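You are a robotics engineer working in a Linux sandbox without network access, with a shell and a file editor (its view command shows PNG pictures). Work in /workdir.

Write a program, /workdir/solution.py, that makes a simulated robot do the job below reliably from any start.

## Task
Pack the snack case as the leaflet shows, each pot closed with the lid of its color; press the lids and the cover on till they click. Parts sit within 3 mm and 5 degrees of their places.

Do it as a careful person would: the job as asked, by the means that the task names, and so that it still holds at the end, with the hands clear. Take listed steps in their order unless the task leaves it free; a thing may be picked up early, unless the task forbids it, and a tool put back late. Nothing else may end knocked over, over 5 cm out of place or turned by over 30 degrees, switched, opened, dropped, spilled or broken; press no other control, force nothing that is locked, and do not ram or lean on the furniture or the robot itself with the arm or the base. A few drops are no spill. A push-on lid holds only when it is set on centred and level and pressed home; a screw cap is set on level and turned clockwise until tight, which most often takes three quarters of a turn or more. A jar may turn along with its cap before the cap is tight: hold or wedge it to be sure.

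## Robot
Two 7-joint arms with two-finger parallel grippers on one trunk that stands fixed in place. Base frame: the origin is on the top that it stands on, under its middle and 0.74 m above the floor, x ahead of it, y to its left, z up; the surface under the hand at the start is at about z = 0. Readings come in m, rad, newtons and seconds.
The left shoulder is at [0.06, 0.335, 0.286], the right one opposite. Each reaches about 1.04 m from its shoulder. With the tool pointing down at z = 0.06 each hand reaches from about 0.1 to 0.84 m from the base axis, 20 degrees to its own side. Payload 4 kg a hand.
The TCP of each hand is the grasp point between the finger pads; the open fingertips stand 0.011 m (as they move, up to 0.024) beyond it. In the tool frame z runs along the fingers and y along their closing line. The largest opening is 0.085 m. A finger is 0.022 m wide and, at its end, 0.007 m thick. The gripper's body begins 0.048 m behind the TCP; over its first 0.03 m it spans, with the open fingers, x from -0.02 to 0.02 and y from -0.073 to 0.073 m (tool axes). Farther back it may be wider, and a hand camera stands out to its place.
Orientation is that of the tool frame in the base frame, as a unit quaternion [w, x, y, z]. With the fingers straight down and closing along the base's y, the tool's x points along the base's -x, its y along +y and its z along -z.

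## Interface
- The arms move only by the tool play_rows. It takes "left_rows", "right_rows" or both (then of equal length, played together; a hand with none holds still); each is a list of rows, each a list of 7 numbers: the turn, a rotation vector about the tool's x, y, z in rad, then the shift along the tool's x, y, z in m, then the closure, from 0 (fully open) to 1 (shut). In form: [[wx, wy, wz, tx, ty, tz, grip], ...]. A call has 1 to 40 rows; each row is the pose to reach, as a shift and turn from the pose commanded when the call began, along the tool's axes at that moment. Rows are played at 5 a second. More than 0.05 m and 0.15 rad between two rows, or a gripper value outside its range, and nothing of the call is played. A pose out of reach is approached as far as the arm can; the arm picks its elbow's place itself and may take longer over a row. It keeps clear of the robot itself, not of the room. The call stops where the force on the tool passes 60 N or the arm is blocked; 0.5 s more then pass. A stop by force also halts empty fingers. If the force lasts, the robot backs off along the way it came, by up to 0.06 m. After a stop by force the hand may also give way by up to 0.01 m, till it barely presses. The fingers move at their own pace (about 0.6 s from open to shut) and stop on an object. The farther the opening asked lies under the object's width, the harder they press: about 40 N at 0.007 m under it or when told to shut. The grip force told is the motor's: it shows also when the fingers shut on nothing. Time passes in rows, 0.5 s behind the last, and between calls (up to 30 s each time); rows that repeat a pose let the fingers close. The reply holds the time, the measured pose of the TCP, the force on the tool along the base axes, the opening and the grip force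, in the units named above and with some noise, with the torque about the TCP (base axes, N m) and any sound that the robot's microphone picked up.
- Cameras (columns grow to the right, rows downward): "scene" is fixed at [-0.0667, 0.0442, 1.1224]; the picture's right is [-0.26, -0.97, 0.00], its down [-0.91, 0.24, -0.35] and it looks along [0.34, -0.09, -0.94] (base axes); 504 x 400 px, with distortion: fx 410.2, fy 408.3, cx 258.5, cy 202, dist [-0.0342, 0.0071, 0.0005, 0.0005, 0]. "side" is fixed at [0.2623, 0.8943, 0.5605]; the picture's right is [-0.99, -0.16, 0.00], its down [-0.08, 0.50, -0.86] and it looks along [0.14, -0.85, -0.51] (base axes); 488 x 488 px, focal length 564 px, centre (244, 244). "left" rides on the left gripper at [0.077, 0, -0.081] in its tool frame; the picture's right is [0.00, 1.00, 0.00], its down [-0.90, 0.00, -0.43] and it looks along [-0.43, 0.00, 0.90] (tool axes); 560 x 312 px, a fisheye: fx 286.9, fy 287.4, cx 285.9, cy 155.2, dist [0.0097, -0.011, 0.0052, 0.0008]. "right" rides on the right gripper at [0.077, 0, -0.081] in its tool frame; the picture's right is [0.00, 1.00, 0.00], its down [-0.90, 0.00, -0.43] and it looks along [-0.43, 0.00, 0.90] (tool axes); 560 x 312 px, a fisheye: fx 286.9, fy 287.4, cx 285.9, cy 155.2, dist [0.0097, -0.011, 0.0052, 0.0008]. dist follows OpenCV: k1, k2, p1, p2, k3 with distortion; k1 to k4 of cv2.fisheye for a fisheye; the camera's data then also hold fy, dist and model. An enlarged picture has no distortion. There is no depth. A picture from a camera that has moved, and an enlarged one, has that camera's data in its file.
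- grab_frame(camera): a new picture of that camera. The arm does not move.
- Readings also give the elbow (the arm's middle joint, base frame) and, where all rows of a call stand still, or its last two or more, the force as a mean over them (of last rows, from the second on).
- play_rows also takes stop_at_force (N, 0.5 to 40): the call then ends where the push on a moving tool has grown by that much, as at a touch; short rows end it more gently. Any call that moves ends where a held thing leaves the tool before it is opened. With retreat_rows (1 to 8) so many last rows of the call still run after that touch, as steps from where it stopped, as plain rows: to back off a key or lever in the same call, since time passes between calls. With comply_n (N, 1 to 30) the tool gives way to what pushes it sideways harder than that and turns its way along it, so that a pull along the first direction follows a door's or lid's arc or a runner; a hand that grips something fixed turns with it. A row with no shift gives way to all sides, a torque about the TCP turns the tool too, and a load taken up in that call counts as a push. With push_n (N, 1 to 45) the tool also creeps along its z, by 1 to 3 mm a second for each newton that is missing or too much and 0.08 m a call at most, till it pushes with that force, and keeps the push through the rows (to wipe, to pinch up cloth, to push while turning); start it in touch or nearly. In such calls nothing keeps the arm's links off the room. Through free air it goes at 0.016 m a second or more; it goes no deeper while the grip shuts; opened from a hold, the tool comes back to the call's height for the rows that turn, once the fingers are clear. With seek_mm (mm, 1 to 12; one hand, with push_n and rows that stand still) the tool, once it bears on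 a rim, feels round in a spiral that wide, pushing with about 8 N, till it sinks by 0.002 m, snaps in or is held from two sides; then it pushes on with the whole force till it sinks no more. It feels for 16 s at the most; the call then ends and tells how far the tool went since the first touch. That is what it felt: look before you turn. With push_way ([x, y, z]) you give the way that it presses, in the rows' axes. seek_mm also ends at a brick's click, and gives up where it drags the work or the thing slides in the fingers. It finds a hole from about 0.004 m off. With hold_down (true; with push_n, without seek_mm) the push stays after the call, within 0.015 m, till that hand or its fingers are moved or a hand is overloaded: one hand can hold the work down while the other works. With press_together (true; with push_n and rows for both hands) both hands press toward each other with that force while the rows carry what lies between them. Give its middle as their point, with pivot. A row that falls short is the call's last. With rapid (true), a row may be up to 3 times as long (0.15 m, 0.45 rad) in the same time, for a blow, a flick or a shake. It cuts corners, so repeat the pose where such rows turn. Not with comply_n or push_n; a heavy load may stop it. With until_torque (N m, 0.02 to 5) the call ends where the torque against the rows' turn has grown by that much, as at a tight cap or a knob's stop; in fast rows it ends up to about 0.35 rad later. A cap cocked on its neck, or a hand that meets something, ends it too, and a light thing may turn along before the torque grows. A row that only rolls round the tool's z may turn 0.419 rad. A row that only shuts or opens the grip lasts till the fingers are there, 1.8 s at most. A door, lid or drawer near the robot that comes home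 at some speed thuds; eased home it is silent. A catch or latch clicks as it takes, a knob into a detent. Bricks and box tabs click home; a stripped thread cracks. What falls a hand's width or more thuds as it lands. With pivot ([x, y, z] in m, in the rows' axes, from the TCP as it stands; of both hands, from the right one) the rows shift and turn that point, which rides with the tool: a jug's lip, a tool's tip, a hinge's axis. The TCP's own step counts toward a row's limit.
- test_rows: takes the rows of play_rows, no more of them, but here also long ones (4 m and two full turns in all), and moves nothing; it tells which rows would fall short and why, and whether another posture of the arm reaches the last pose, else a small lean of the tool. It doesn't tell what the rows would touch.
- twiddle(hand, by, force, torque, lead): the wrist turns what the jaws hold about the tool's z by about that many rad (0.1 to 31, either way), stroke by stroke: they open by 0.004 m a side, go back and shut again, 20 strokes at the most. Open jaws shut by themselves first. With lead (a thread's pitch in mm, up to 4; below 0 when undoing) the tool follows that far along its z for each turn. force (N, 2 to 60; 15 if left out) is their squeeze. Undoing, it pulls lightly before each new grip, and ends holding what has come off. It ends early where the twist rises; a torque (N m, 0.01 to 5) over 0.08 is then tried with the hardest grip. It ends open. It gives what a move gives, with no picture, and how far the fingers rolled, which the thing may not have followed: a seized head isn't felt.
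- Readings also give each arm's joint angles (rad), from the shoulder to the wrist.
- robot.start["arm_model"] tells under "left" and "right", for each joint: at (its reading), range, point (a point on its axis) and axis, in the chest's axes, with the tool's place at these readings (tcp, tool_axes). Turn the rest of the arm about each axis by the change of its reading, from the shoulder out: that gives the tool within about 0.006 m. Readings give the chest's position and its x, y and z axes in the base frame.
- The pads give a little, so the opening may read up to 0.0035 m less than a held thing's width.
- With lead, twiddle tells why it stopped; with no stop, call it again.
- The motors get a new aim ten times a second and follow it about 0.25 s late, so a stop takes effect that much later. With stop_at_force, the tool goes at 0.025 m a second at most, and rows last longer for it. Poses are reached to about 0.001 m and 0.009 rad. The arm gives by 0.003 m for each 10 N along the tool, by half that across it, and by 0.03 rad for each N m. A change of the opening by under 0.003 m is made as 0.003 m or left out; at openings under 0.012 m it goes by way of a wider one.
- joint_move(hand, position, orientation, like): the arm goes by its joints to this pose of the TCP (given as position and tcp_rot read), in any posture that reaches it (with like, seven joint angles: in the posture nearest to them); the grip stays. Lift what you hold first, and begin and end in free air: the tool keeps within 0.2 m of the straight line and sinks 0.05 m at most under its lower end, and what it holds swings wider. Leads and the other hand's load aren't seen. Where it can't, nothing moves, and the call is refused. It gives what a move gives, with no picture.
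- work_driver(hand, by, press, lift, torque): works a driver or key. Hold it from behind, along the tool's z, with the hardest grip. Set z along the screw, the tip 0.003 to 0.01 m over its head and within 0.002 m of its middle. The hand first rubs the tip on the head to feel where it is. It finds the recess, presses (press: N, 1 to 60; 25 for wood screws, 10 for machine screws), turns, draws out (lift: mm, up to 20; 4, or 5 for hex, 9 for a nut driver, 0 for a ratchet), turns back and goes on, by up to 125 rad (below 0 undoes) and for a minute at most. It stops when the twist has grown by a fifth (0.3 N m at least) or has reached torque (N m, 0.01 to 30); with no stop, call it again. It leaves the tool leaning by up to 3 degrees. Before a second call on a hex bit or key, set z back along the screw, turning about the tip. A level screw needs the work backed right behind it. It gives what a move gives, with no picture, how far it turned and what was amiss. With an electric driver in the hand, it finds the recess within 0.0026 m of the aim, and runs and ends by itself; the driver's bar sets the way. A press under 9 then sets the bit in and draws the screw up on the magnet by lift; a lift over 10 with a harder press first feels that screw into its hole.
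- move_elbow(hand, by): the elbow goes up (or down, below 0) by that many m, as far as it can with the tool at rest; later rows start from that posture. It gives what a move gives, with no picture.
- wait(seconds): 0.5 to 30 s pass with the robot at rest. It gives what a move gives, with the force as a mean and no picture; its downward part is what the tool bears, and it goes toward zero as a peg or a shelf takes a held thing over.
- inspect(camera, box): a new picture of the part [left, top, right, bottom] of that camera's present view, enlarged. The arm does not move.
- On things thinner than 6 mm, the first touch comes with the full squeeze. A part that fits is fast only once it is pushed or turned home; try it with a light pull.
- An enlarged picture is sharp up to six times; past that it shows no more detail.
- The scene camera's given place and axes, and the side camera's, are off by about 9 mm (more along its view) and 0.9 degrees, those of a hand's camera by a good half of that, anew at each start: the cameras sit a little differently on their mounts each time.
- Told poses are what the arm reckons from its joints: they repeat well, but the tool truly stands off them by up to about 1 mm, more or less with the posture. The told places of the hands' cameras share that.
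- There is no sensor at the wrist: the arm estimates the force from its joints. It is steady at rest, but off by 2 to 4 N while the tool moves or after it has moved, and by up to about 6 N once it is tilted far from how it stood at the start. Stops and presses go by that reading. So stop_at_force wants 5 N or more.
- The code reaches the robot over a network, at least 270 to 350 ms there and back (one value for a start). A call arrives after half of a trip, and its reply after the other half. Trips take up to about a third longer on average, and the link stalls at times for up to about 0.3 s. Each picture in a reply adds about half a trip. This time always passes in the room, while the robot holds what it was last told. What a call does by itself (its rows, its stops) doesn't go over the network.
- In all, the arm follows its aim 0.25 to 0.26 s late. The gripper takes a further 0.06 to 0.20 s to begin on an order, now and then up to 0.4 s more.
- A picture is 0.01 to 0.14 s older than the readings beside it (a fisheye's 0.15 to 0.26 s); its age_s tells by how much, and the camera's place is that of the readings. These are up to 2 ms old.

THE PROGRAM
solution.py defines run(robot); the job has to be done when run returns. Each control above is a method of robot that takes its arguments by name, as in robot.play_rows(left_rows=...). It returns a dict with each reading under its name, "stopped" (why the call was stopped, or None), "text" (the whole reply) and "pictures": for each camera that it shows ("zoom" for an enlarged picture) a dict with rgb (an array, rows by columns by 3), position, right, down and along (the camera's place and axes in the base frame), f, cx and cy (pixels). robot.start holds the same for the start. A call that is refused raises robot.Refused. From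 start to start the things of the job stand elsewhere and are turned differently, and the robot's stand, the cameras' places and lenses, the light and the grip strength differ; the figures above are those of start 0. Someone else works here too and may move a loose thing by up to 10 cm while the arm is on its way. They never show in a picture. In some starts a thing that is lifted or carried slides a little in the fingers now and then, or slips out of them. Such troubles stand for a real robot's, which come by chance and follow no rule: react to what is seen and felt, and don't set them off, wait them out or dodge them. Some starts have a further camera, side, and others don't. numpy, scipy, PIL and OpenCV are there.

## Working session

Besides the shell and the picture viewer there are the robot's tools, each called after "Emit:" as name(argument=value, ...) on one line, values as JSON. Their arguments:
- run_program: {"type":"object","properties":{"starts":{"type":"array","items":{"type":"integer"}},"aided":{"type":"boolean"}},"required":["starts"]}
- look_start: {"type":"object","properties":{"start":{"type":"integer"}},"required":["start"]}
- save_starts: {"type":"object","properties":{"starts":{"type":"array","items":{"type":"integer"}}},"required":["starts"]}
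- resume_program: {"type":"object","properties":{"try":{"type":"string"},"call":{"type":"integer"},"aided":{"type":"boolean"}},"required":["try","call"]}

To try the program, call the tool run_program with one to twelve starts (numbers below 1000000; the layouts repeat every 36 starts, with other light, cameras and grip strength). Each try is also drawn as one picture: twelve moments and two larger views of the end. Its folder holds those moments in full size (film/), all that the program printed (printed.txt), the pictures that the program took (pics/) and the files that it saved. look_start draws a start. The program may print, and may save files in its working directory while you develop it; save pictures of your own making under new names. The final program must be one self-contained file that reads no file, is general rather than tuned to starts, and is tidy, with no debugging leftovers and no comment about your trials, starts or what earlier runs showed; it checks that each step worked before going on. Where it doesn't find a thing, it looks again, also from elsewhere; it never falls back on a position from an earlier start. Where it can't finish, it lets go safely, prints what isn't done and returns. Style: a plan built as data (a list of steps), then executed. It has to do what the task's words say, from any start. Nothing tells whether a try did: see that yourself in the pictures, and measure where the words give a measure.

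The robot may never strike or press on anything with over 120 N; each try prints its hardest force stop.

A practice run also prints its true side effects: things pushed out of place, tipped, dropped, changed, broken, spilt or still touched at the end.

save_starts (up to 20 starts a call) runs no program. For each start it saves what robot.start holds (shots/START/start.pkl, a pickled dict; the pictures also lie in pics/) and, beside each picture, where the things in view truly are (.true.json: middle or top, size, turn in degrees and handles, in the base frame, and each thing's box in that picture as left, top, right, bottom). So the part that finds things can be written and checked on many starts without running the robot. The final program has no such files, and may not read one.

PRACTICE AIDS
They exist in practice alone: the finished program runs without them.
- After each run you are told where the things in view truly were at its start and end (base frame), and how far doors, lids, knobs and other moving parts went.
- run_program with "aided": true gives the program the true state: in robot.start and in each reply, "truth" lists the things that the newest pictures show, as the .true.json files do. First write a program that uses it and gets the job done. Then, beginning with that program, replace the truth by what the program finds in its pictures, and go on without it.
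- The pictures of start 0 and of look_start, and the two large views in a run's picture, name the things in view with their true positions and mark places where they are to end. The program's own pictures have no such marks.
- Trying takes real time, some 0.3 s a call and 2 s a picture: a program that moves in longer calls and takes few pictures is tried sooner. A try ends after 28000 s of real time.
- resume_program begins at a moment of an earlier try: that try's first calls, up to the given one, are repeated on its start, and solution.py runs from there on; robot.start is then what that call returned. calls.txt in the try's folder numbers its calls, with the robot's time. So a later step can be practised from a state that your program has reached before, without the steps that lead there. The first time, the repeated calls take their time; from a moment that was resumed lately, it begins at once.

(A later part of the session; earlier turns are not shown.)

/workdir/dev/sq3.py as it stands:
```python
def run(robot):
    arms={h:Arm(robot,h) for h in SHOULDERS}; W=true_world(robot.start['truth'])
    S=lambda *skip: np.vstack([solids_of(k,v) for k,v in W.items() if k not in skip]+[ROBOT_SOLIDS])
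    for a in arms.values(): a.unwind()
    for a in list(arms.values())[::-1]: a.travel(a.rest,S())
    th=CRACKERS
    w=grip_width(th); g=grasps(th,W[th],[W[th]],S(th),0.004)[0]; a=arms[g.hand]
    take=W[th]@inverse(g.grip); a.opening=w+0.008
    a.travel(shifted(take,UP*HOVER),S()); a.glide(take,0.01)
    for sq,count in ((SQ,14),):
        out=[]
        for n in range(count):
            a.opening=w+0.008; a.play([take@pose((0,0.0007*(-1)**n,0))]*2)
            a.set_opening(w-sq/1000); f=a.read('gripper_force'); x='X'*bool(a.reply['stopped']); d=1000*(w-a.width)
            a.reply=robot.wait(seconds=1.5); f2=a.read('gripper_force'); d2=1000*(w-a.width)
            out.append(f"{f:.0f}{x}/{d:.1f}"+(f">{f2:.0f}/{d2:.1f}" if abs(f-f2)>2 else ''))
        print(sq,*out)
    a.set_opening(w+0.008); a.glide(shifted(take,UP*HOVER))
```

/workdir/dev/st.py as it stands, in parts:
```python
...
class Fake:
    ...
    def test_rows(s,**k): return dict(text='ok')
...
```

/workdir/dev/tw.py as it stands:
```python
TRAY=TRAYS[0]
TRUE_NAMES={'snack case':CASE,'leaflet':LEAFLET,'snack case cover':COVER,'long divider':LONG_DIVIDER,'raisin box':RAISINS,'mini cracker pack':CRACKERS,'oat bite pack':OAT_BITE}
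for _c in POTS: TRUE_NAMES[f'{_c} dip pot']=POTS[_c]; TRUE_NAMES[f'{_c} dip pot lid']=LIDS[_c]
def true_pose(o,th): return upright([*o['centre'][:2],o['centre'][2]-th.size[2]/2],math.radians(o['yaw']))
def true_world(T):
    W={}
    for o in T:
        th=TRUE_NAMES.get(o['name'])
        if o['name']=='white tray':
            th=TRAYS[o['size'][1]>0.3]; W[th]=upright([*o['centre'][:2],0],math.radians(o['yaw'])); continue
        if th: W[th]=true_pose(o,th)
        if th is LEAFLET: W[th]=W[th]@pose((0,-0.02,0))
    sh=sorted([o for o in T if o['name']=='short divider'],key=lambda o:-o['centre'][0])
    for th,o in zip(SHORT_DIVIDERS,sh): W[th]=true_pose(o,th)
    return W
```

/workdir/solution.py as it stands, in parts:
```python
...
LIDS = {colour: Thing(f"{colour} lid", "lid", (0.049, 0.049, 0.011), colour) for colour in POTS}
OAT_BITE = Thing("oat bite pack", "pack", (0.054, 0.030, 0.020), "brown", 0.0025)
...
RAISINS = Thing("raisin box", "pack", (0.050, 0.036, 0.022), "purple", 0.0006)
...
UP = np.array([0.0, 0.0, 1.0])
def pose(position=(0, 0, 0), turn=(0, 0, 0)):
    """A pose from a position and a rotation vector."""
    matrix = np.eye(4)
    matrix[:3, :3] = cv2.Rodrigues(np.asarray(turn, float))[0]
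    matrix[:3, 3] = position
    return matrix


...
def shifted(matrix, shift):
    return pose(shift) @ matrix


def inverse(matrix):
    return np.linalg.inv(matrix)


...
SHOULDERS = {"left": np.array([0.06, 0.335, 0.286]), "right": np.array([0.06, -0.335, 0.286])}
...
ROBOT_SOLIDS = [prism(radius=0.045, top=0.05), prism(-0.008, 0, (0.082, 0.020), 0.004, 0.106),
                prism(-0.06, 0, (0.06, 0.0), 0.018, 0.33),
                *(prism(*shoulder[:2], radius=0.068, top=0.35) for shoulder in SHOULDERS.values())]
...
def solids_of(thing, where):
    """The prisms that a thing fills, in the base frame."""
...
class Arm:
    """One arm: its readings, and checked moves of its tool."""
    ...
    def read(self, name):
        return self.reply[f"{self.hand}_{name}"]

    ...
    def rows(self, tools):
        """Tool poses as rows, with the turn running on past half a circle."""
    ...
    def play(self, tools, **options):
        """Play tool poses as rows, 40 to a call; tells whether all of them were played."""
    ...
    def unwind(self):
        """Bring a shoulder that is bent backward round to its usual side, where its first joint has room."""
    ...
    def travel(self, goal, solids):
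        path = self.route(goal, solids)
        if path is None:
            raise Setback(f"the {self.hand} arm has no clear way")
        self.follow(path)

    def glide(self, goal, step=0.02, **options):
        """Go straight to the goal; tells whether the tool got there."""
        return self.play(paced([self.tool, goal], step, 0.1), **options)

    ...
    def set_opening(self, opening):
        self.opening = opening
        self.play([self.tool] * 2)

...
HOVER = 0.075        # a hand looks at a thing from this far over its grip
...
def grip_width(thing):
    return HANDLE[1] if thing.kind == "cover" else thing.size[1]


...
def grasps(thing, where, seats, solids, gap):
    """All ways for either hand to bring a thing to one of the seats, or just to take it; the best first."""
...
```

```bash
cd /workdir; for r in 034 037 038 039 040; do for d in runs/${r}_*; do echo "== $d"; cut -c1-420 $d/printed.txt; done; done; grep -n "CRACKERS\|OAT\|RAISIN" src/a_base.py
```

```text
== runs/034_start100
cracker pack Setback('the right arm has no clear way')
oat 4:1.6/7 6:2.0/14 8:2.4/18 10:2.8/27 13:3.6/29 20:3.6/30
rai 3:0.4/7 5:0.4/14 7:0.8/19 10:0.8/30 20:0.8/30
red 5:1.6/9 7:2.0/14 9:2.4/21 11:2.8/26 14:3.6/29 25:3.6/28
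== runs/034_start101
cra 3:1.9/6 4:1.9/7 5:2.9/12 6:6.5/5 7:7.7/0X
oat 4:1.7/10 6:2.4/18 8:3.1/23 10:3.6/30 13:4.1/33 20:4.3/34
rai 3:0.5/10 5:0.7/23 7:1.9/22 10:2.9/32 20:2.9/31
red 5:2.4/11 7:3.1/16 9:4.3/22 11:5.3/23! 14:6.5/31 25:6.5/31
== runs/034_start107
cra 3:1.5/3 4:2.1/5 5:2.7/8 6:3.6/8 7:3.9/9 8:5.6/10 10:7.7/11 12:9.2/13 15:12.1/12
oat 4:1.6/7 6:2.5/14 8:3.1/20 10:4.3/23 13:6.4/24 20:8.1/35
rai 3:0.5/7 5:0.8/17 7:0.8/22 10:1.2/36 20:1.7/37
red 5:2.1/11 7:2.4/17 9:2.7/24 11:3.6/23 14:5.3/33 25:5.3/33
== runs/034_start108
cra 3:1.4/4 4:1.7/5 5:2.3/7 6:3.3/7 7:4.2/8 8:4.9/8 10:6.5/9 12:8.1/10 15:11.3/12
oat 4:1.5/6 6:1.8/10 8:2.8/16 10:3.8/18 13:5.7/19 20:6.3/25
rai 3:0.5/6 5:0.5/14 7:0.8/16 10:1.1/28 20:1.1/29
red 5:1.7/9 7:2.0/14 9:2.3/20 11:3.0/20 14:3.6/27 25:3.6/27
== runs/034_start109
cra 3:1.7/6 4:2.0/6 5:2.8/8 6:6.0/0X
oat 4:1.5/8 6:2.0/18 8:3.1/22 10:4.1/32 13:4.4/34 20:4.4/34
rai 3:0.5/12 5:0.8/20 7:0.8/33 10:1.3/34 20:1.3/34
red 5:2.0/13 7:3.6/13 9:4.4/21 11:5.2/23! 14:6.8/31 25:6.8/30
== runs/034_start111
cra 3:1.6/4 4:2.0/6 5:2.7/8 6:3.6/9 7:4.8/10 8:7.2/0
oat 4:1.7/8 6:2.8/15 8:4.4/15 10:5.6/23 13:7.6/24 20:9.2/33
rai 3:3.2/0
red 5:1.6/11 7:2.4/19 9:4.0/19 11:5.6/24! 14:6.8/31 25:7.9/33
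== runs/037_start109
50.4>49.0:50.4(2.8s) 50.4>48.0:50.4(3.0s) 50.4>46.5:47.2(2.8s) 50.4>45.0:44.5(3.4s) 50.4>44.5:44.5(2.8s) 50.4>43.0:44.5(2.9s)
B 2.8/0.0 3.6/0.8 3.6/0.1 3.6/0.0 3.6/0.2 3.6/0.1 3.6/0.1 3.6/0.2 3.6/0.5 3.9/1.7
C 2.0/0.5 2.3/0.1 2.3/0.1 2.3/0.0 2.3/0.0 2.3/0.0 2.3/0.0 2.0/0.0 2.0/0.1 2.0/0.1
A 3.3/0.1 3.3/0.0 3.3/0.0 3.3/0.1 3.3/0.1 3.3/0.0 3.3/0.1 3.3/0.2 3.3/0.0 3.3/0.1
== runs/037_start111
50.4>49.0:50.4(2.8s) 50.4>48.0:50.4(2.8s) 50.4>46.5:47.2(2.9s) 50.4>45.0:44.5(3.3s) 50.4>44.5:44.5(2.9s) 50.4>43.0:44.5(2.8s)
B 3.6/0.1X 4.4/0.4 4.0/0.5 4.4/0.6 4.4/0.1 4.4/0.2 4.4/0.0 4.4/0.2 4.4/0.2 4.4/0.2
C 2.4/0.1 2.4/0.0 2.4/0.1 2.4/0.1 2.4/0.0 2.4/0.1 2.4/0.0 2.4/0.1 2.4/0.2 2.4/0.1
A 3.6/0.1 3.6/0.0 3.6/0.0 3.6/0.0 3.6/0.0 3.6/0.0 3.6/0.1 3.6/0.1 3.6/0.1 3.6/0.0
== runs/037_start112
50.4>49.0:50.4(2.9s) 50.4>48.0:50.4(2.9s) 50.4>46.5:47.3(2.9s) 50.4>45.0:44.4(3.5s) 50.4>44.5:44.4(2.9s) 50.4>43.0:44.4(2.9s)
B 2.8/0.1 3.9/0.1 3.9/0.0 3.9/0.1 3.9/0.1 3.9/0.0 3.9/0.0 3.9/0.0 3.9/0.0 3.9/0.2
C 2.8/0.1 2.8/0.0 2.8/0.1 2.8/0.1 2.8/0.1 2.8/0.0 2.8/0.1 2.8/0.0 2.8/0.1 2.8/0.1
A 3.9/0.0 3.9/0.0 3.9/0.0 3.9/0.1 3.9/0.1 3.9/0.1 3.9/0.1 3.9/0.0 3.9/0.0 3.9/0.1
== runs/038_start101
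cra 8 3 1.7/6 1.7/5 1.7/6 1.7/5 1.9/12 3.1/0 3.1/0 3.1/0
cra 4 3 3.1/0 3.1/0 3.1/0 3.1/0 3.1/0 3.1/0
cra 8 3.6 3.1/0 3.1/0 3.1/0 3.1/0 3.1/0 3.1/0 3.1/0 3.1/0 3.1/0 3.1/0
cra 4 3.6 3.1/0 3.1/0 3.1/0 3.1/0 3.1/0 3.1/0
cra 8 4.3 4.3/0 4.3/0 4.3/0 4.3/0 4.3/0 4.3/0 4.3/0 4.3/0
cra 8 5 4.8/1 4.8/1 4.3/1 4.3/0 4.3/0 4.3/0
red 8 5 2.4/11 2.4/12 2.4/12 2.4/13 2.4/13
red 8 6.5 2.4/15 2.9/19 2.4/15 2.4/17 2.4/16 2.9/17 2.4/15 2.9/18
red 4 6.5 2.4/16 2.4/16 2.4/15 2.4/17
red 8 8 3.1/26 3.6/24 3.6/23 3.6/21 3.6/24 3.6/22
== runs/038_start109
cra 8 3 1.7/6 1.7/4 2.3/13 2.8/0 2.8/0 2.8/0 2.8/0 2.8/0
cra 4 3 2.8/0 2.8/0 2.8/0 2.8/0 2.8/0 2.8/0
cra 8 3.6 3.9/0 3.9/0 3.9/0 3.9/0 3.9/0 3.9/0 3.9/0 3.9/0 3.9/0 3.9/0
cra 4 3.6 3.9/0 3.9/0 3.9/0 3.9/0 3.9/0 3.9/0
cra 8 4.3 3.9/0 3.9/0 3.9/0 3.9/0 3.9/0 3.9/0 3.9/0 3.9/0
cra 8 5 4.9/0 4.9/0 4.9/0 4.9/0 4.9/0 4.9/0
red 8 5 2.0/12 2.0/12 2.0/12 2.0/12 2.0/12
red 8 6.5 2.3/18 2.3/17 2.3/18 2.3/18 2.3/22 2.3/18 2.3/17 2.3/19
red 4 6.5 2.3/17 2.3/16 2.3/16 2.3/16
red 8 8 3.3/25 3.3/19 3.6/21 3.6/22 3.6/22 3.6/22
== runs/038_start111
cra 8 3 1.6/4X 2.7/0 2.7/0 2.7/0 3.3/0 3.3/0 3.3/0 3.3/0
cra 4 3 3.3/0 3.3/0 3.3/0 3.3/0 3.3/0 3.3/0
cra 8 3.6 3.3/0 3.3/0 3.3/0 3.3/0 3.3/0 3.3/0 3.3/0 3.3/0 3.3/0 3.3/0
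cra 4 3.6 3.3/0 3.3/0 3.3/0 3.3/0 3.3/0 3.3/0
cra 8 4.3 4.4/0 4.4/0 4.4/0 4.4/0 4.4/0 4.4/0 4.4/0 4.4/0
cra 8 5 4.8/2 4.8/2 4.4/1 4.4/0 4.4/0 4.4/0
red 8 5 2.0/13 2.0/11 1.6/10 1.6/10 1.6/11
red 8 6.5 2.4/18 2.4/17 2.4/18 2.4/18 2.4/17 2.4/18 2.4/18 2.4/18
red 4 6.5 2.4/18 2.4/18 2.4/18 2.4/18
red 8 8 2.7/20 2.7/21 2.7/22 2.7/22 2.7/22 2.7/22
== runs/038_start112
cra 8 3 3.2/0X 3.2/0 3.2/0 3.2/0 3.2/0 3.2/0 3.2/0 3.2/0
cra 4 3 3.2/0 3.2/0 3.2/0 3.2/0 3.2/0 3.2/0
cra 8 3.6 3.2/0 3.2/0 3.2/0 3.2/0 3.2/0 3.2/0 3.2/0 3.2/0 3.2/0 3.2/0
cra 4 3.6 3.2/0 3.2/0 3.2/0 3.2/0 3.2/0 3.2/0
cra 8 4.3 4.6/0 4.6/0 4.6/0 4.6/0 4.6/0 4.6/0 4.6/0 4.6/0
cra 8 5 4.9/1 4.9/1 4.6/0 4.6/0 4.6/0 4.6/0
red 8 5 1.7/10 1.7/10 1.7/10 1.7/10 1.7/10
red 8 6.5 2.1/17 2.1/17 2.1/17 2.1/16 2.1/17 2.1/17 2.1/17 2.1/17
red 4 6.5 2.1/17 2.1/17 2.1/17 2.1/16
red 8 8 2.5/20 2.5/21 2.1/21 2.5/21 2.5/21 2.5/20
== runs/039_start109
M 3.3 1.6s:1.7/6 1.6s:2.0/7 1.6s:1.7/6 1.6s:2.0/7 1.6s:2.0/7 1.6s:1.7/5 1.7s:2.0/2 ## 1.6s:11.6/4>8.4/0 ## 1.6s:10.8/8 1.6s:10.3/4>11.6/1 ## 1.5s:13.2/16 1.5s:13.2/15
M 5.5 1.6s:15.1/23>14.8/20 1.5s:15.1/20 1.1s:15.1/21>15.1/18 1.5s:15.1/18 1.1s:15.1/21 1.6s:15.1/18 1.6s:15.1/19 1.1s:19.3/0 ##
S 5.5 1.3s:23.1/0 ## 1.2s:27.9/0 ## 1.3s:32.4/0 ## 1.2s:36.4/0 ## 1.3s:42.0/30 1.2s:42.0/30 1.2s:42.0/30 1.2s:42.0/30 1.3s:42.0/30 1.2s:42.0/30
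S 3.3 1.3s:40.1/0 ## 1.4s:42.0/29 1.6s:42.0/30 1.4s:42.0/30 1.5s:42.0/30
== runs/039_start111
M 3.3 1.5s:2.0/6 1.5s:1.6/5 1.6s:2.4/16>2.7/1 ## 1.6s:5.2/11 1.5s:5.2/11 1.5s:5.2/10 1.5s:5.2/10 1.5s:5.2/10 1.5s:5.2/10 1.5s:5.6/10 1.5s:5.2/8 1.5s:5.2/9
M 5.5 1.5s:7.9/12>7.5/10 1.5s:7.5/9 1.5s:7.5/8 1.5s:7.5/10 1.5s:7.5/9 1.5s:7.5/8 1.6s:7.5/8 1.5s:7.9/10
S 5.5 1.2s:7.5/8 1.3s:7.5/8 1.2s:7.5/8 1.3s:7.5/8 1.2s:7.5/7 1.3s:7.5/8 1.2s:7.5/7 1.2s:7.5/8 1.3s:7.5/8 1.2s:7.5/8
S 3.3 1.3s:6.8/4 1.2s:6.8/3 1.2s:6.8/4 1.3s:6.8/3 1.2s:7.2/6
== runs/039_start112
M 3.3 1.6s:1.7/6 1.6s:1.7/5 1.6s:1.7/5 1.6s:1.7/5 1.6s:2.1/6 1.6s:1.7/5 1.6s:2.8/13>2.1/6>3.5/0 ## 1.6s:5.6/9 1.7s:5.6/8 1.7s:5.6/8 1.6s:5.6/8 1.6s:5.6/7
M 5.5 1.6s:6.7/14 1.5s:6.7/13 1.6s:6.7/13 1.6s:6.7/13 1.5s:6.7/14 1.6s:6.7/14 1.5s:6.7/14 1.6s:6.7/13
S 5.5 1.9s:6.7/13 1.9s:6.7/14 2.0s:6.7/14 2.0s:6.7/14 1.3s:6.7/14 1.3s:6.7/14 1.3s:6.7/14 1.3s:6.7/15 1.3s:6.7/15 1.3s:6.7/13
S 3.3 1.3s:6.0/6 1.3s:6.3/14>6.0/8 1.3s:5.6/6 1.3s:6.0/6 1.3s:6.0/8
== runs/040_start101
1.4 0.7: 2 1 2 2 2 2 2 1 2 1 3 2 2 6 1 2 1 2 0 2
2.0 1.7: 23>0 0 0
6.5 6.5: 6>0 0 0
5.5 5.5: 0 0 0
== runs/040_start109
1.4 1.7: 3 1 2 26>0 0 0
2.0 1.7: 0 0 0
6.5 6.5: 5 13>0 0 0
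5.5 5.5: 0 0 0
== runs/040_start111
1.4 0.8: 1 2 1 2 1 5 1 1 2 1 2 1 1 1 1 2 1 1 2 2
2.0 1.6: 0X 0 0
6.5 6.0: 2 1 1 1 1 2 2 0 1 1 1 2 1 2 1 0 2 2 2 1 1 3 1 0 2
5.5 5.2: 0 0 0
== runs/040_start112
1.4 0.4: 2 2 2 1 2 1 2 1 2 1 2 2 3 1 3 1 2 2 2 2
2.0 1.7: 0X 0 0
6.5 5.3: 4 4 4 4 4 3 4 3 4 4 3 3 3 4 4 4 4 3 4 3 4 4 4 4 3
5.5 4.9: 2 2 2 1 2 1 2 1 2 2 2 1 2 2 2
47:OAT_BITE = Thing("oat bite pack", "pack", (0.054, 0.030, 0.020), "brown", 0.0025)
48:CRACKERS = Thing("cracker pack", "pack", (0.046, 0.042, 0.030), "cream", 0.0025)
49:RAISINS = Thing("raisin box", "pack", (0.050, 0.036, 0.022), "purple", 0.0006)
51:SMALL_THINGS = [*POTS.values(), *LIDS.values(), OAT_BITE, CRACKERS, RAISINS]
85:    Step(OAT_BITE, CASE, (COLUMN, -ROW, FLOOR)),
86:    Step(CRACKERS, CASE, (0, ROW, FLOOR)),
87:    Step(RAISINS, CASE, (-COLUMN, -ROW, FLOOR)),
```

View /workdir/runs/041_start109/film.png

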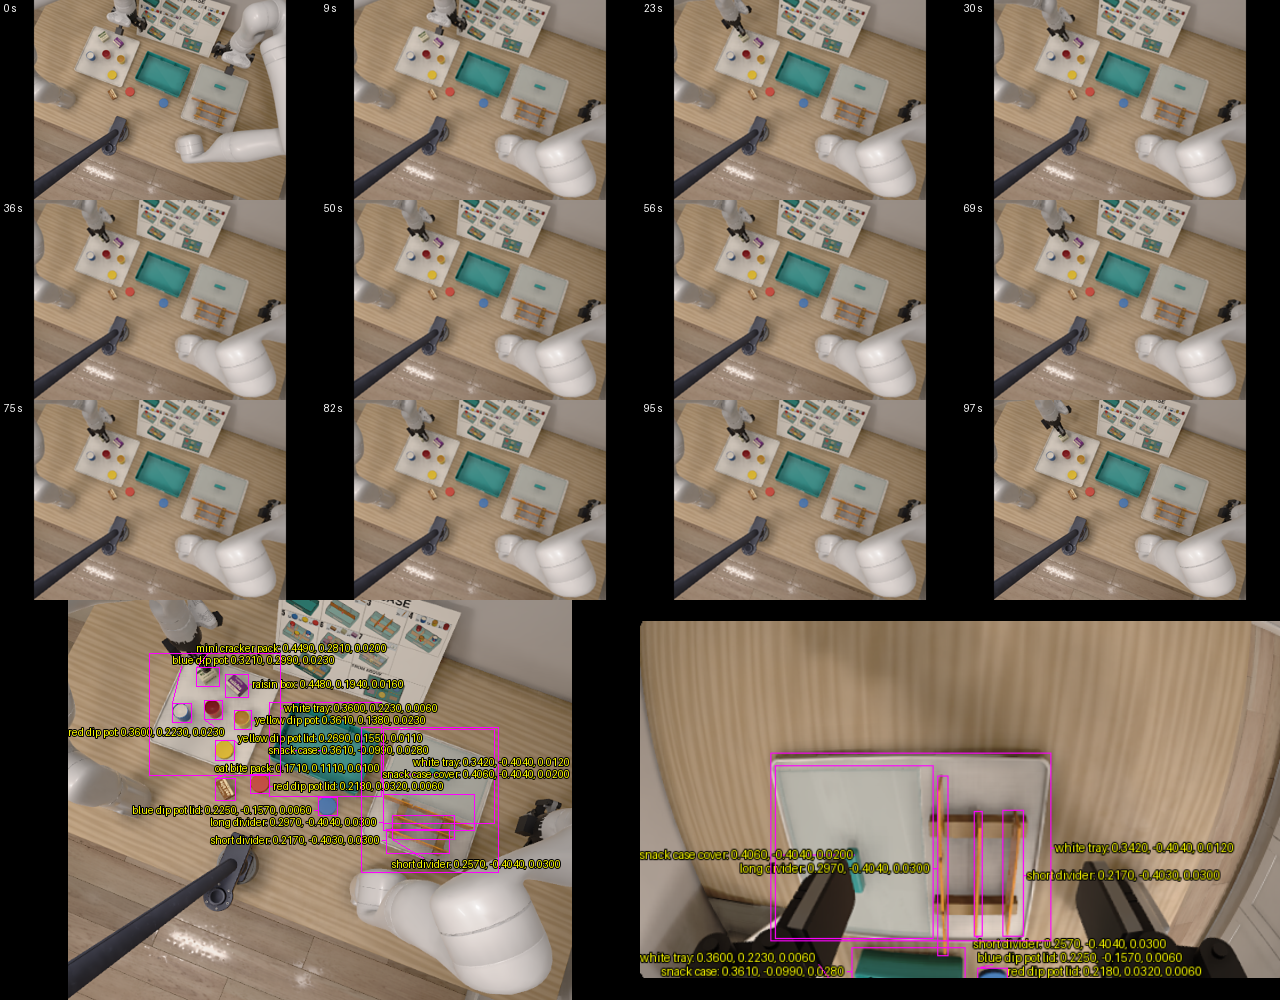

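```bash
cd /workdir; cat > dev/sq4.py <<'EOF'


def run(robot):
    arms={h:Arm(robot,h) for h in SHOULDERS}; W=true_world(robot.start['truth'])
    S=lambda *skip: np.vstack([solids_of(k,v) for k,v in W.items() if k not in skip]+[ROBOT_SOLIDS])
    for a in arms.values(): a.unwind()
    for a in list(arms.values())[::-1]: a.travel(a.rest,S())
    for th,sqs in ((OAT_BITE,(1,1.5,2,2.5,3,3.5,4,5)),(RAISINS,(.5,1,1.5,2,2.5,3)),(LIDS['red'],(.5,1,1.5,2,3,5))):
        w=grip_width(th); g=grasps(th,W[th],[W[th]],S(th),0.004)[0]; a=arms[g.hand]
        take=W[th]@inverse(g.grip); a.opening=w+0.008
        a.travel(shifted(take,UP*HOVER),S()); a.glide(take,0.01)
        for sq in sqs:
            out=[]
            for n in range(4):
                a.opening=w+0.008; a.play([take@pose((0,0.0007*(-1)**n,0))]*2)
                a.opening=w-sq/1000; t0=a.reply['t']; a.play([take]); seq=[]
                for k in range(4):
                    seq.append(f"{a.read('gripper_force'):.0f}/{1000*(w-a.width):.1f}")
                    r=robot.test_rows(**a.rows([a.tool])) if k<2 else {}
                    a.reply=r if f'{a.hand}_gripper_force' in r else robot.wait(seconds=0.5)
                out.append(' '.join(x for i,x in enumerate(seq) if i==0 or x!=seq[i-1]))
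            print(th.name[:3],sq,' | '.join(out))
        print('dt',a.reply['t']-t0)
        a.set_opening(w+0.008); a.glide(shifted(take,UP*HOVER)); a.travel(a.rest,S())
EOF
(cat src/*.py dev/tw.py; cat dev/sq4.py) > solution.py; python3 -m py_compile solution.py
```

```text
(no output)
```

Emit:
run_program(starts=[109,111], aided=true)

```text
start 109: the program ran to its end; ended at 796 s after 665 calls; force stops 0; side effects: none; picture: runs/042_start109/film.png
truly, at the start (base frame, m): snack case middle [0.361, -0.099, 0.028], turned -92.0 degrees; long divider middle [0.297, -0.404, 0.03], turned -90.0 degrees; short divider middle [0.257, -0.404, 0.03], turned -90.0 degrees; short divider middle [0.217, -0.403, 0.03], turned -90.0 degrees; red dip pot middle [0.36, 0.223, 0.023], turned -89.0 degrees; yellow dip pot middle [0.361, 0.138, 0.023], turned -89.0 degrees; blue dip pot middle [0.321, 0.299, 0.023], turned -6.0 degrees; raisin box middle [0.448, 0.194, 0.016], turned -113.0 degrees; mini cracker pack middle [0.45, 0.28, 0.02], turned 148.0 degrees; oat bite pack middle [0.171, 0.111, 0.01], turned 52.0 degrees; red dip pot lid middle [0.218, 0.032, 0.006], turned 152.0 degrees; yellow dip pot lid middle [0.269, 0.155, 0.011], turned 109.0 degrees; blue dip pot lid middle [0.225, -0.157, 0.006], turned -70.0 degrees; snack case cover middle [0.406, -0.404, 0.02], turned -90.0 degrees; leaflet middle [0.637, -0.084, 0.133], turned -88.0 degrees; white tray middle [0.36, 0.223, 0.006], turned -89.0 degrees
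truly, at the end (base frame, m): snack case middle [0.361, -0.099, 0.028], turned -92.0 degrees; long divider middle [0.297, -0.404, 0.03], turned -90.0 degrees; short divider middle [0.257, -0.404, 0.03], turned -90.0 degrees; short divider middle [0.217, -0.403, 0.03], turned -90.0 degrees; red dip pot middle [0.36, 0.223, 0.023], turned -89.0 degrees; yellow dip pot middle [0.361, 0.138, 0.023], turned -89.0 degrees; blue dip pot middle [0.321, 0.299, 0.023], turned -6.0 degrees; raisin box middle [0.45, 0.197, 0.016], turned -113.0 degrees; mini cracker pack middle [0.449, 0.28, 0.02], turned 148.0 degrees; oat bite pack middle [0.171, 0.111, 0.01], turned 52.0 degrees; red dip pot lid middle [0.218, 0.033, 0.006], turned 154.0 degrees; yellow dip pot lid middle [0.269, 0.155, 0.011], turned 109.0 degrees; blue dip pot lid middle [0.225, -0.157, 0.006], turned -70.0 degrees; snack case cover middle [0.406, -0.404, 0.02], turned -90.0 degrees; white tray middle [0.342, -0.404, 0.012], turned -90.0 degrees
oat 1 2/0.9 | 1/0.4 | 2/0.9 3/0.9 | 1/0.4 2/0.4 1/0.4
oat 1.5 3/0.4 2/0.4 3/0.4 | 4/0.9 2/0.9 3/0.9 | 0/-2.3 2/0.9 3/0.9 2/0.9 | 1/0.4
oat 2 31/2.8 2/1.2 | 3/1.2 | 0/-1.2 2/1.2 | 3/1.2 4/1.2 3/1.2
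oat 2.5 4/1.2 3/1.2 4/1.2 | 3/1.5 4/1.5 3/1.5 | 4/1.5 3/1.5 | 4/1.5 3/1.5 4/1.5 3/1.5
oat 3 12/2.5 30/3.6 4/2.0 | 4/2.0 3/2.0 | 4/2.0 3/2.0 | 4/2.0 3/2.0
oat 3.5 27/3.1 0/-6.5 4/2.0 6/2.5 | 4/2.0 5/2.0 | 31/3.6 5/2.0 4/2.0 | 0/-1.2 4/1.5 5/2.0
oat 4 7/2.5 8/2.5 | 8/2.5 | 33/3.6 6/2.5 | 7/2.8 6/2.8 7/2.8
oat 5 11/3.1 | 8/2.8 9/2.8 8/2.8 | 10/2.8 9/2.8 10/2.8 9/2.8 | 10/2.8
dt 7.800000000000011
rai 0.5 2/0.0 1/0.0 2/0.0 | 1/0.0 0/0.0 1/0.0 | 0/0.0 | 0/0.0
rai 1 2/0.0 3/0.0 | 3/0.0 | 1/0.0 2/0.0 | 3/0.0
rai 1.5 3/0.5 4/0.5 | 3/0.5 4/0.5 3/0.5 4/0.5 | 3/0.0 4/0.0 3/0.0 4/0.0 | 4/0.0 3/0.0 4/0.0
rai 2 9/0.5 8/0.5 | 9/0.5 | 14/0.5 8/0.5 | 7/0.5 8/0.5 7/0.5 8/0.5
rai 2.5 8/0.5 7/0.5 8/0.5 | 8/0.5 7/0.5 8/0.5 | 7/0.5 8/0.5 | 8/0.5 7/0.5
rai 3 13/0.5 12/0.5 13/0.5 | 10/0.5 | 13/0.5 | 10/0.5 11/0.5 10/0.5
dt 8.0
red 0.5 1/-0.3 2/-0.3 | 1/-0.3 0/-0.3 1/-0.3 | 0/-0.3 | 0/-0.3
red 1 3/-0.3 2/-0.3 3/-0.3 | 4/-0.3 3/-0.3 | 4/-0.3 3/-0.3 4/-0.3 3/-0.3 | 4/-0.3 3/-0.3 4/-0.3
red 1.5 18/-0.3 | 17/-0.3 | 17/-0.3 16/-0.3 17/-0.3 | 18/-0.3 17/-0.3
red 2 17/-0.3 18/-0.3 | 17/-0.3 18/-0.3 17/-0.3 | 17/-0.3 18/-0.3 | 17/-0.3
red 3 18/-0.3 17/-0.3 | 18/-0.3 17/-0.3 18/-0.3 17/-0.3 | 17/-0.3 18/-0.3 17/-0.3 18/-0.3 | 17/-0.3 18/-0.3
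red 5 23/-0.3 22/-0.3 | 25/-0.3 24/-0.3 | 24/-0.3 25/-0.3 24/-0.3 | 28/-0.3 22/-0.3
dt 7.400000000000091

start 111: the program ran to its end; ended at 765 s after 665 calls; force stops 0; side effects: case oat bite broken; picture: runs/042_start111/film.png
truly, at the start (base frame, m): snack case middle [0.355, -0.04, 0.028], turned -90.0 degrees; long divider middle [0.303, -0.33, 0.03], turned -87.0 degrees; short divider middle [0.263, -0.332, 0.03], turned -87.0 degrees; short divider middle [0.223, -0.334, 0.03], turned -87.0 degrees; red dip pot middle [0.365, 0.25, 0.023], turned -88.0 degrees; yellow dip pot middle [0.102, 0.139, 0.018], turned 2.0 degrees; blue dip pot middle [0.362, 0.335, 0.023], turned -88.0 degrees; raisin box middle [0.48, 0.206, 0.016], turned 101.0 degrees; mini cracker pack middle [0.23, -0.004, 0.015], turned 96.0 degrees; oat bite pack middle [0.483, 0.438, 0.01], turned 158.0 degrees; red dip pot lid middle [0.337, 0.438, 0.006], turned 22.0 degrees; yellow dip pot lid middle [0.254, 0.356, 0.011], turned -136.0 degrees; blue dip pot lid middle [0.335, 0.174, 0.011], turned 127.0 degrees; snack case cover middle [0.411, -0.323, 0.02], turned -87.0 degrees; leaflet middle [0.641, -0.079, 0.133], turned -91.0 degrees; white tray middle [0.365, 0.25, 0.006], turned -88.0 degrees
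truly, at the end (base frame, m): snack case middle [0.355, -0.04, 0.028], turned -90.0 degrees; long divider middle [0.303, -0.33, 0.03], turned -87.0 degrees; short divider middle [0.263, -0.332, 0.03], turned -87.0 degrees; short divider middle [0.223, -0.334, 0.03], turned -87.0 degrees; red dip pot middle [0.365, 0.25, 0.023], turned -88.0 degrees; yellow dip pot middle [0.102, 0.139, 0.018], turned 2.0 degrees; blue dip pot middle [0.362, 0.335, 0.023], turned -88.0 degrees; raisin box middle [0.48, 0.206, 0.016], turned 101.0 degrees; mini cracker pack middle [0.23, -0.004, 0.015], turned 96.0 degrees; oat bite pack middle [0.484, 0.437, 0.01], turned 158.0 degrees; red dip pot lid middle [0.337, 0.437, 0.006], turned 22.0 degrees; yellow dip pot lid middle [0.254, 0.356, 0.011], turned -136.0 degrees; blue dip pot lid middle [0.335, 0.174, 0.011], turned 127.0 degrees; snack case cover middle [0.411, -0.323, 0.02], turned -87.0 degrees; white tray middle [0.347, -0.327, 0.012], turned -87.0 degrees
oat 1 2/0.4 1/0.7 2/0.7 | 1/0.4 | 1/0.0 | 2/0.7
oat 1.5 3/0.7 2/0.7 3/0.7 | 1/0.4 | 2/0.7 3/0.7 2/0.7 | 1/-2.4 0/1.7
oat 2 0/1.7 | 0/1.7 | 0/1.7 | 0/1.7
oat 2.5 0/2.4 | 0/2.4 | 0/2.4 | 0/2.4
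oat 3 2/2.8 1/2.8 2/2.8 | 1/2.8 0/2.8 | 0/2.4 1/2.4 0/2.4 | 0/2.4
oat 3.5 2/2.8 | 1/2.8 | 2/3.2 | 2/2.8 1/2.8 2/2.8 1/2.8
oat 4 2/3.2 3/3.2 | 2/3.2 3/3.2 | 1/0.4 0/4.0 | 0/4.0
oat 5 1/4.4 2/4.4 | 3/4.4 2/4.4 3/4.4 | 2/4.4 1/4.4 | 2/4.4
dt 7.399999999999977
rai 0.5 2/0.0 1/0.0 2/0.0 | 1/0.0 0/0.0 | 1/0.0 0/0.0 | 0/0.0
rai 1 3/0.0 2/0.0 | 3/0.0 4/0.0 3/0.0 | 1/0.0 | 3/0.0 4/0.0 3/0.0
rai 1.5 4/0.4 3/0.4 | 4/0.0 | 4/0.4 | 4/0.0
rai 2 4/0.4 5/0.4 | 8/0.4 9/0.4 8/0.4 | 5/0.4 6/0.4 5/0.4 | 7/0.4 8/0.4 9/0.4
rai 2.5 8/0.4 7/0.4 8/0.4 7/0.4 | 8/0.4 7/0.4 8/0.4 | 8/0.4 7/0.4 8/0.4 7/0.4 | 8/0.4
rai 3 10/0.4 11/0.4 10/0.4 | 10/0.4 11/0.4 10/0.4 | 11/0.4 | 11/0.4 10/0.4 11/0.4 10/0.4
dt 7.5
red 0.5 0/0.2 | 0/0.2 | 0/0.2 | 0/0.2
red 1 2/0.6 | 0/0.6 | 0/0.6 | 0/0.6
red 1.5 3/0.6 2/0.6 3/0.6 2/0.6 | 3/0.6 4/0.6 | 3/0.6 4/0.6 3/0.6 | 1/0.6 0/0.6 1/0.6
red 2 37/0.6 38/0.6 37/0.6 | 37/0.6 38/0.6 37/0.6 | 37/0.6 38/0.6 37/0.6 | 38/0.6 37/0.6 38/0.6 37/0.6
red 3 18/0.6 17/0.6 | 17/0.6 18/0.6 | 17/0.6 18/0.6 | 17/0.6 18/0.6
red 5 18/0.6 19/0.6 18/0.6 | 21/0.6 22/0.6 21/0.6 | 22/0.6 21/0.6 | 19/0.6 18/0.6
dt 7.599999999999909
```

```bash
cd /workdir; sed -i 's/for sq,count in ((SQ,14),):/for sq,count in SQ:/; s/            out.append(f"{f:.0f}{x}\/{d:.1f}"/            zero+=f2<0.5\n            if zero>2: break\n&/; s/^        out=\[\]$/        out=[]; zero=0/' dev/sq3.py; sed -n 10,22p dev/sq3.py; (cat src/*.py dev/tw.py; echo "SQ=((4.5,24),(5.0,16))"; cat dev/sq3.py) > solution.py; python3 -m py_compile solution.py
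```

```text
    take=W[th]@inverse(g.grip); a.opening=w+0.008
    a.travel(shifted(take,UP*HOVER),S()); a.glide(take,0.01)
    for sq,count in SQ:
        out=[]; zero=0
        for n in range(count):
            a.opening=w+0.008; a.play([take@pose((0,0.0007*(-1)**n,0))]*2)
            a.set_opening(w-sq/1000); f=a.read('gripper_force'); x='X'*bool(a.reply['stopped']); d=1000*(w-a.width)
            a.reply=robot.wait(seconds=1.5); f2=a.read('gripper_force'); d2=1000*(w-a.width)
            zero+=f2<0.5
            if zero>2: break
            out.append(f"{f:.0f}{x}/{d:.1f}"+(f">{f2:.0f}/{d2:.1f}" if abs(f-f2)>2 else ''))
        print(sq,*out)
    a.set_opening(w+0.008); a.glide(shifted(take,UP*HOVER))
```

Emit:
run_program(starts=[109,111,101,112], aided=true)

```text
start 109: the program ran to its end; ended at 118 s after 63 calls; force stops 0; side effects: case crackers broken; picture: runs/043_start109/film.png
truly, at the start (base frame, m): snack case middle [0.361, -0.099, 0.028], turned -92.0 degrees; long divider middle [0.297, -0.404, 0.03], turned -90.0 degrees; short divider middle [0.257, -0.404, 0.03], turned -90.0 degrees; short divider middle [0.217, -0.403, 0.03], turned -90.0 degrees; red dip pot middle [0.36, 0.223, 0.023], turned -89.0 degrees; yellow dip pot middle [0.361, 0.138, 0.023], turned -89.0 degrees; blue dip pot middle [0.321, 0.299, 0.023], turned -6.0 degrees; raisin box middle [0.448, 0.194, 0.016], turned -113.0 degrees; mini cracker pack middle [0.45, 0.28, 0.02], turned 148.0 degrees; oat bite pack middle [0.171, 0.111, 0.01], turned 52.0 degrees; red dip pot lid middle [0.218, 0.032, 0.006], turned 152.0 degrees; yellow dip pot lid middle [0.269, 0.155, 0.011], turned 109.0 degrees; blue dip pot lid middle [0.225,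 -0.157, 0.006], turned -70.0 degrees; snack case cover middle [0.406, -0.404, 0.02], turned -90.0 degrees; leaflet middle [0.637, -0.084, 0.133], turned -88.0 degrees; white tray middle [0.36, 0.223, 0.006], turned -89.0 degrees
truly, at the end (base frame, m): snack case middle [0.361, -0.099, 0.028], turned -92.0 degrees; long divider middle [0.297, -0.404, 0.03], turned -90.0 degrees; short divider middle [0.257, -0.404, 0.03], turned -90.0 degrees; short divider middle [0.217, -0.403, 0.03], turned -90.0 degrees; red dip pot middle [0.36, 0.223, 0.023], turned -89.0 degrees; yellow dip pot middle [0.361, 0.138, 0.023], turned -89.0 degrees; blue dip pot middle [0.321, 0.299, 0.023], turned -6.0 degrees; raisin box middle [0.448, 0.194, 0.016], turned -113.0 degrees; mini cracker pack middle [0.449, 0.28, 0.02], turned 148.0 degrees; oat bite pack middle [0.171, 0.111, 0.01], turned 52.0 degrees; red dip pot lid middle [0.218, 0.032, 0.006], turned 152.0 degrees; yellow dip pot lid middle [0.269, 0.155, 0.011], turned 109.0 degrees; blue dip pot lid middle [0.225, -0.157, 0.006], turned -70.0 degrees; snack case cover middle [0.406, -0.404, 0.02], turned -90.0 degrees; white tray middle [0.36, 0.223, 0.006], turned -89.0 degrees; white tray middle [0.342, -0.404, 0.012], turned -90.0 degrees
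4.5 10/2.3 10/2.3 10/2.3 8/2.3 9/2.8 14/3.3>4/3.3 4/3.3 3/3.3 4/3.3 6/3.6 6/3.6 6/3.6 30/5.5>0/4.4 0/4.4
5.0 0/5.2 0/5.2

start 111: the program ran to its end; ended at 73 s after 39 calls; force stops 0; side effects: case crackers broken; picture: runs/043_start111/film.png
truly, at the start (base frame, m): snack case middle [0.355, -0.04, 0.028], turned -90.0 degrees; long divider middle [0.303, -0.33, 0.03], turned -87.0 degrees; short divider middle [0.263, -0.332, 0.03], turned -87.0 degrees; short divider middle [0.223, -0.334, 0.03], turned -87.0 degrees; red dip pot middle [0.365, 0.25, 0.023], turned -88.0 degrees; yellow dip pot middle [0.102, 0.139, 0.018], turned 2.0 degrees; blue dip pot middle [0.362, 0.335, 0.023], turned -88.0 degrees; raisin box middle [0.48, 0.206, 0.016], turned 101.0 degrees; mini cracker pack middle [0.23, -0.004, 0.015], turned 96.0 degrees; oat bite pack middle [0.483, 0.438, 0.01], turned 158.0 degrees; red dip pot lid middle [0.337, 0.438, 0.006], turned 22.0 degrees; yellow dip pot lid middle [0.254, 0.356, 0.011], turned -136.0 degrees; blue dip pot lid middle [0.335, 0.174, 0.011], turned 127.0 degrees; snack case cover middle [0.411, -0.323, 0.02], turned -87.0 degrees; leaflet middle [0.641, -0.079, 0.133], turned -91.0 degrees; white tray middle [0.365, 0.25, 0.006], turned -88.0 degrees
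truly, at the end (base frame, m): snack case middle [0.355, -0.04, 0.028], turned -90.0 degrees; long divider middle [0.303, -0.33, 0.03], turned -87.0 degrees; short divider middle [0.263, -0.332, 0.03], turned -87.0 degrees; short divider middle [0.223, -0.334, 0.03], turned -87.0 degrees; red dip pot middle [0.365, 0.25, 0.023], turned -88.0 degrees; yellow dip pot middle [0.102, 0.139, 0.018], turned 2.0 degrees; blue dip pot middle [0.362, 0.335, 0.023], turned -88.0 degrees; raisin box middle [0.48, 0.206, 0.016], turned 101.0 degrees; mini cracker pack middle [0.229, -0.003, 0.015], turned 96.0 degrees; oat bite pack middle [0.483, 0.438, 0.01], turned 158.0 degrees; red dip pot lid middle [0.337, 0.438, 0.006], turned 22.0 degrees; yellow dip pot lid middle [0.254, 0.356, 0.011], turned -136.0 degrees; blue dip pot lid middle [0.335, 0.174, 0.011], turned 127.0 degrees; snack case cover middle [0.411, -0.323, 0.02], turned -87.0 degrees; white tray middle [0.365, 0.25, 0.006], turned -88.0 degrees; white tray middle [0.347, -0.327, 0.012], turned -87.0 degrees
4.5 8/2.4 8/2.4 8/2.4 7/2.4 0X/4.4 0/4.4
5.0 0/4.4 0/4.4

start 101: the program ran to its end; ended at 161 s after 90 calls; force stops 0; side effects: case crackers broken; picture: runs/043_start101/film.png
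truly, at the start (base frame, m): snack case middle [0.355, -0.09, 0.028], turned -90.0 degrees; long divider middle [0.305, -0.38, 0.03], turned -88.0 degrees; short divider middle [0.265, -0.381, 0.03], turned -88.0 degrees; short divider middle [0.225, -0.383, 0.03], turned -88.0 degrees; red dip pot middle [0.348, 0.198, 0.023], turned -89.0 degrees; yellow dip pot middle [0.488, -0.008, 0.018], turned 66.0 degrees; blue dip pot middle [0.302, 0.107, 0.023], turned -172.0 degrees; raisin box middle [0.376, 0.103, 0.016], turned 16.0 degrees; mini cracker pack middle [0.285, 0.429, 0.015], turned -114.0 degrees; oat bite pack middle [0.484, 0.407, 0.01], turned -15.0 degrees; red dip pot lid middle [0.282, 0.208, 0.011], turned -86.0 degrees; yellow dip pot lid middle [0.074, 0.159, 0.006], turned 118.0 degrees; blue dip pot lid middle [0.201, -0.087, 0.006], turned -164.0 degrees; snack case cover middle [0.414, -0.375, 0.02], turned -88.0 degrees; leaflet middle [0.635, -0.09, 0.133], turned -90.0 degrees; white tray middle [0.348, 0.198, 0.006], turned -89.0 degrees
truly, at the end (base frame, m): snack case middle [0.355, -0.09, 0.028], turned -90.0 degrees; long divider middle [0.305, -0.38, 0.03], turned -88.0 degrees; short divider middle [0.265, -0.381, 0.03], turned -88.0 degrees; short divider middle [0.225, -0.383, 0.03], turned -88.0 degrees; red dip pot middle [0.348, 0.198, 0.023], turned -89.0 degrees; yellow dip pot middle [0.488, -0.008, 0.018], turned 66.0 degrees; blue dip pot middle [0.302, 0.107, 0.023], turned -172.0 degrees; raisin box middle [0.376, 0.103, 0.016], turned 16.0 degrees; mini cracker pack middle [0.281, 0.421, 0.015], turned -114.0 degrees; oat bite pack middle [0.484, 0.407, 0.01], turned -15.0 degrees; red dip pot lid middle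 [0.282, 0.208, 0.011], turned -86.0 degrees; yellow dip pot lid middle [0.074, 0.159, 0.006], turned 118.0 degrees; blue dip pot lid middle [0.201, -0.087, 0.006], turned -164.0 degrees; snack case cover middle [0.414, -0.375, 0.02], turned -88.0 degrees; white tray middle [0.348, 0.198, 0.006], turned -89.0 degrees; white tray middle [0.35, -0.378, 0.012], turned -88.0 degrees
4.5 8/2.4 8/2.4 9/2.4 11/3.1>9/2.9 8/2.9 8/2.9 10/2.9>3/4.1 2/3.6 2/4.1 1/3.6 2/4.1 2/3.6 2/4.1 1/3.6 2/4.1 1/3.6 2/4.1 1/3.6 2/4.1 2/3.6 2/4.1 1/3.6 2/4.1 1/3.6
5.0 0X/5.3 0/5.3

start 112: the program ran to its end; ended at 235 s after 129 calls; force stops 0; side effects: none; picture: runs/043_start112/film.png
truly, at the start (base frame, m): snack case middle [0.377, -0.141, 0.028], turned -88.0 degrees; long divider middle [0.313, -0.427, 0.03], turned -92.0 degrees; short divider middle [0.273, -0.425, 0.03], turned -92.0 degrees; short divider middle [0.233, -0.424, 0.03], turned -92.0 degrees; red dip pot middle [0.345, 0.155, 0.023], turned -90.0 degrees; yellow dip pot middle [0.237, -0.065, 0.018], turned 43.0 degrees; blue dip pot middle [0.308, 0.063, 0.023], turned 80.0 degrees; raisin box middle [0.433, 0.07, 0.016], turned -85.0 degrees; mini cracker pack middle [0.513, 0.125, 0.015], turned 12.0 degrees; oat bite pack middle [0.285, 0.365, 0.01], turned -24.0 degrees; red dip pot lid middle [0.556, 0.227, 0.006], turned 85.0 degrees; yellow dip pot lid middle [0.237, 0.216, 0.011], turned -78.0 degrees; blue dip pot lid middle [0.13, 0.072, 0.006], turned -162.0 degrees; snack case cover middle [0.422, -0.43, 0.02], turned -92.0 degrees; leaflet middle [0.643, -0.178, 0.133], turned -88.0 degrees; white tray middle [0.358, -0.428, 0.012], turned -92.0 degrees
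truly, at the end (base frame, m): snack case middle [0.377, -0.141, 0.028], turned -88.0 degrees; long divider middle [0.313, -0.427, 0.03], turned -92.0 degrees; short divider middle [0.273, -0.425, 0.03], turned -92.0 degrees; short divider middle [0.233, -0.424, 0.03], turned -92.0 degrees; red dip pot middle [0.345, 0.155, 0.023], turned -90.0 degrees; yellow dip pot middle [0.237, -0.065, 0.018], turned 43.0 degrees; blue dip pot middle [0.308, 0.063, 0.023], turned 80.0 degrees; raisin box middle [0.433, 0.07, 0.016], turned -85.0 degrees; mini cracker pack middle [0.513, 0.127, 0.015], turned 12.0 degrees; oat bite pack middle [0.285, 0.365, 0.01], turned -24.0 degrees; red dip pot lid middle [0.556, 0.227, 0.006], turned 85.0 degrees; yellow dip pot lid middle [0.237, 0.216, 0.011], turned -78.0 degrees; blue dip pot lid middle [0.13, 0.072, 0.006], turned -162.0 degrees; snack case cover middle [0.422, -0.43, 0.02], turned -92.0 degrees; white tray middle [0.345, 0.155, 0.006], turned -90.0 degrees; white tray middle [0.358, -0.428, 0.012], turned -92.0 degrees
4.5 8/2.1 8/2.1 7/2.1 7/2.1 7/2.1 7/2.1 8/2.1 8/2.1 8/2.1 8/2.1 7/2.1 8/2.1 7/2.1 7/2.1 9/2.5 8/2.1 7/2.1 8/2.1 7/2.1 7/2.1 8/2.1 7/2.1 7/2.1 8/2.1
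5.0 10/2.5 10/2.5 10/2.5 10/2.5 10/2.5 10/2.5 10/2.5 10/2.5 10/2.5 10/2.5 10/2.5 10/2.5 10/2.5 10/2.5 10/2.5 10/2.5
```

```bash
cd /workdir; ls runs/043_start111; sed -n 1,45p runs/043_start111/calls.txt | cut -c1-200 | tail -22; sed -n 20,60p src/a_base.py
```

```text
calls.txt
film
film.png
pics
printed.txt
solution.py
18 38.3 s play_rows
19 40.6 s wait
20 41.8 s play_rows
21 43.9 s play_rows
22 46.2 s wait
23 47.6 s play_rows
24 48.8 s play_rows
25 51.1 s wait
26 52.3 s play_rows
27 53.5 s play_rows
28 55.9 s wait
29 57.1 s play_rows
30 58.3 s play_rows
31 60.7 s wait
32 61.9 s play_rows
33 63.1 s play_rows
34 65.5 s wait
35 66.7 s play_rows
36 67.9 s play_rows
37 70.3 s wait
38 71.5 s play_rows
39 73.1 s play_rows

# ---------------------------------------------------------------------------------
# The things and the plan
# ---------------------------------------------------------------------------------


@dataclass(frozen=True)
class Thing:
    name: str
    kind: str
    size: tuple
    colour: str
    rounding: float = 0.0   # of its edges


CASE = Thing("snack case", "case", (0.246, 0.166, 0.056), "teal", 0.001)
TRAYS = [Thing("snack tray", "tray", (0.28, 0.28, 0.012), "white", 0.002),
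         Thing("divider tray", "tray", (0.28, 0.32, 0.012), "white", 0.002)]
RACK = Thing("rack", "rack", (0.14, 0.11, 0.025), "brown")
LEAFLET = Thing("leaflet", "leaflet", (0.42, 0.153, 0.265), "white")
COVER = Thing("cover", "cover", (0.253, 0.173, 0.030), "teal", 0.003)
LONG_DIVIDER = Thing("long divider", "divider", (0.238, 0.003, 0.042), "orange")
SHORT_DIVIDERS = [Thing(f"{order} short divider", "divider", (0.158, 0.003, 0.042), "orange")
                  for order in ("first", "second")]
POTS = {colour: Thing(f"{colour} pot", "pot", (0.042, 0.042, 0.036), colour)
        for colour in ("blue", "yellow", "red")}
LIDS = {colour: Thing(f"{colour} lid", "lid", (0.049, 0.049, 0.011), colour) for colour in POTS}
OAT_BITE = Thing("oat bite pack", "pack", (0.054, 0.030, 0.020), "brown", 0.0025)
CRACKERS = Thing("cracker pack", "pack", (0.046, 0.042, 0.030), "cream", 0.0025)
RAISINS = Thing("raisin box", "pack", (0.050, 0.036, 0.022), "purple", 0.0006)
DIVIDERS = [LONG_DIVIDER, *SHORT_DIVIDERS]
SMALL_THINGS = [*POTS.values(), *LIDS.values(), OAT_BITE, CRACKERS, RAISINS]

WALL = 0.003
FLOOR = 0.006        # inside of the case
TRAY_FLOOR = 0.005
RACK_FLOOR = 0.009
CELL = 0.08         # from one short divider to the other
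COLUMN, ROW = 0.0804, 0.0404    # from the middle of the case to the middles of the cells
LID_SEAT = 0.029     # underside of a closed lid over the underside of its pot
COVER_SEAT = 0.048   # underside of the closed cover over the underside of the case
```

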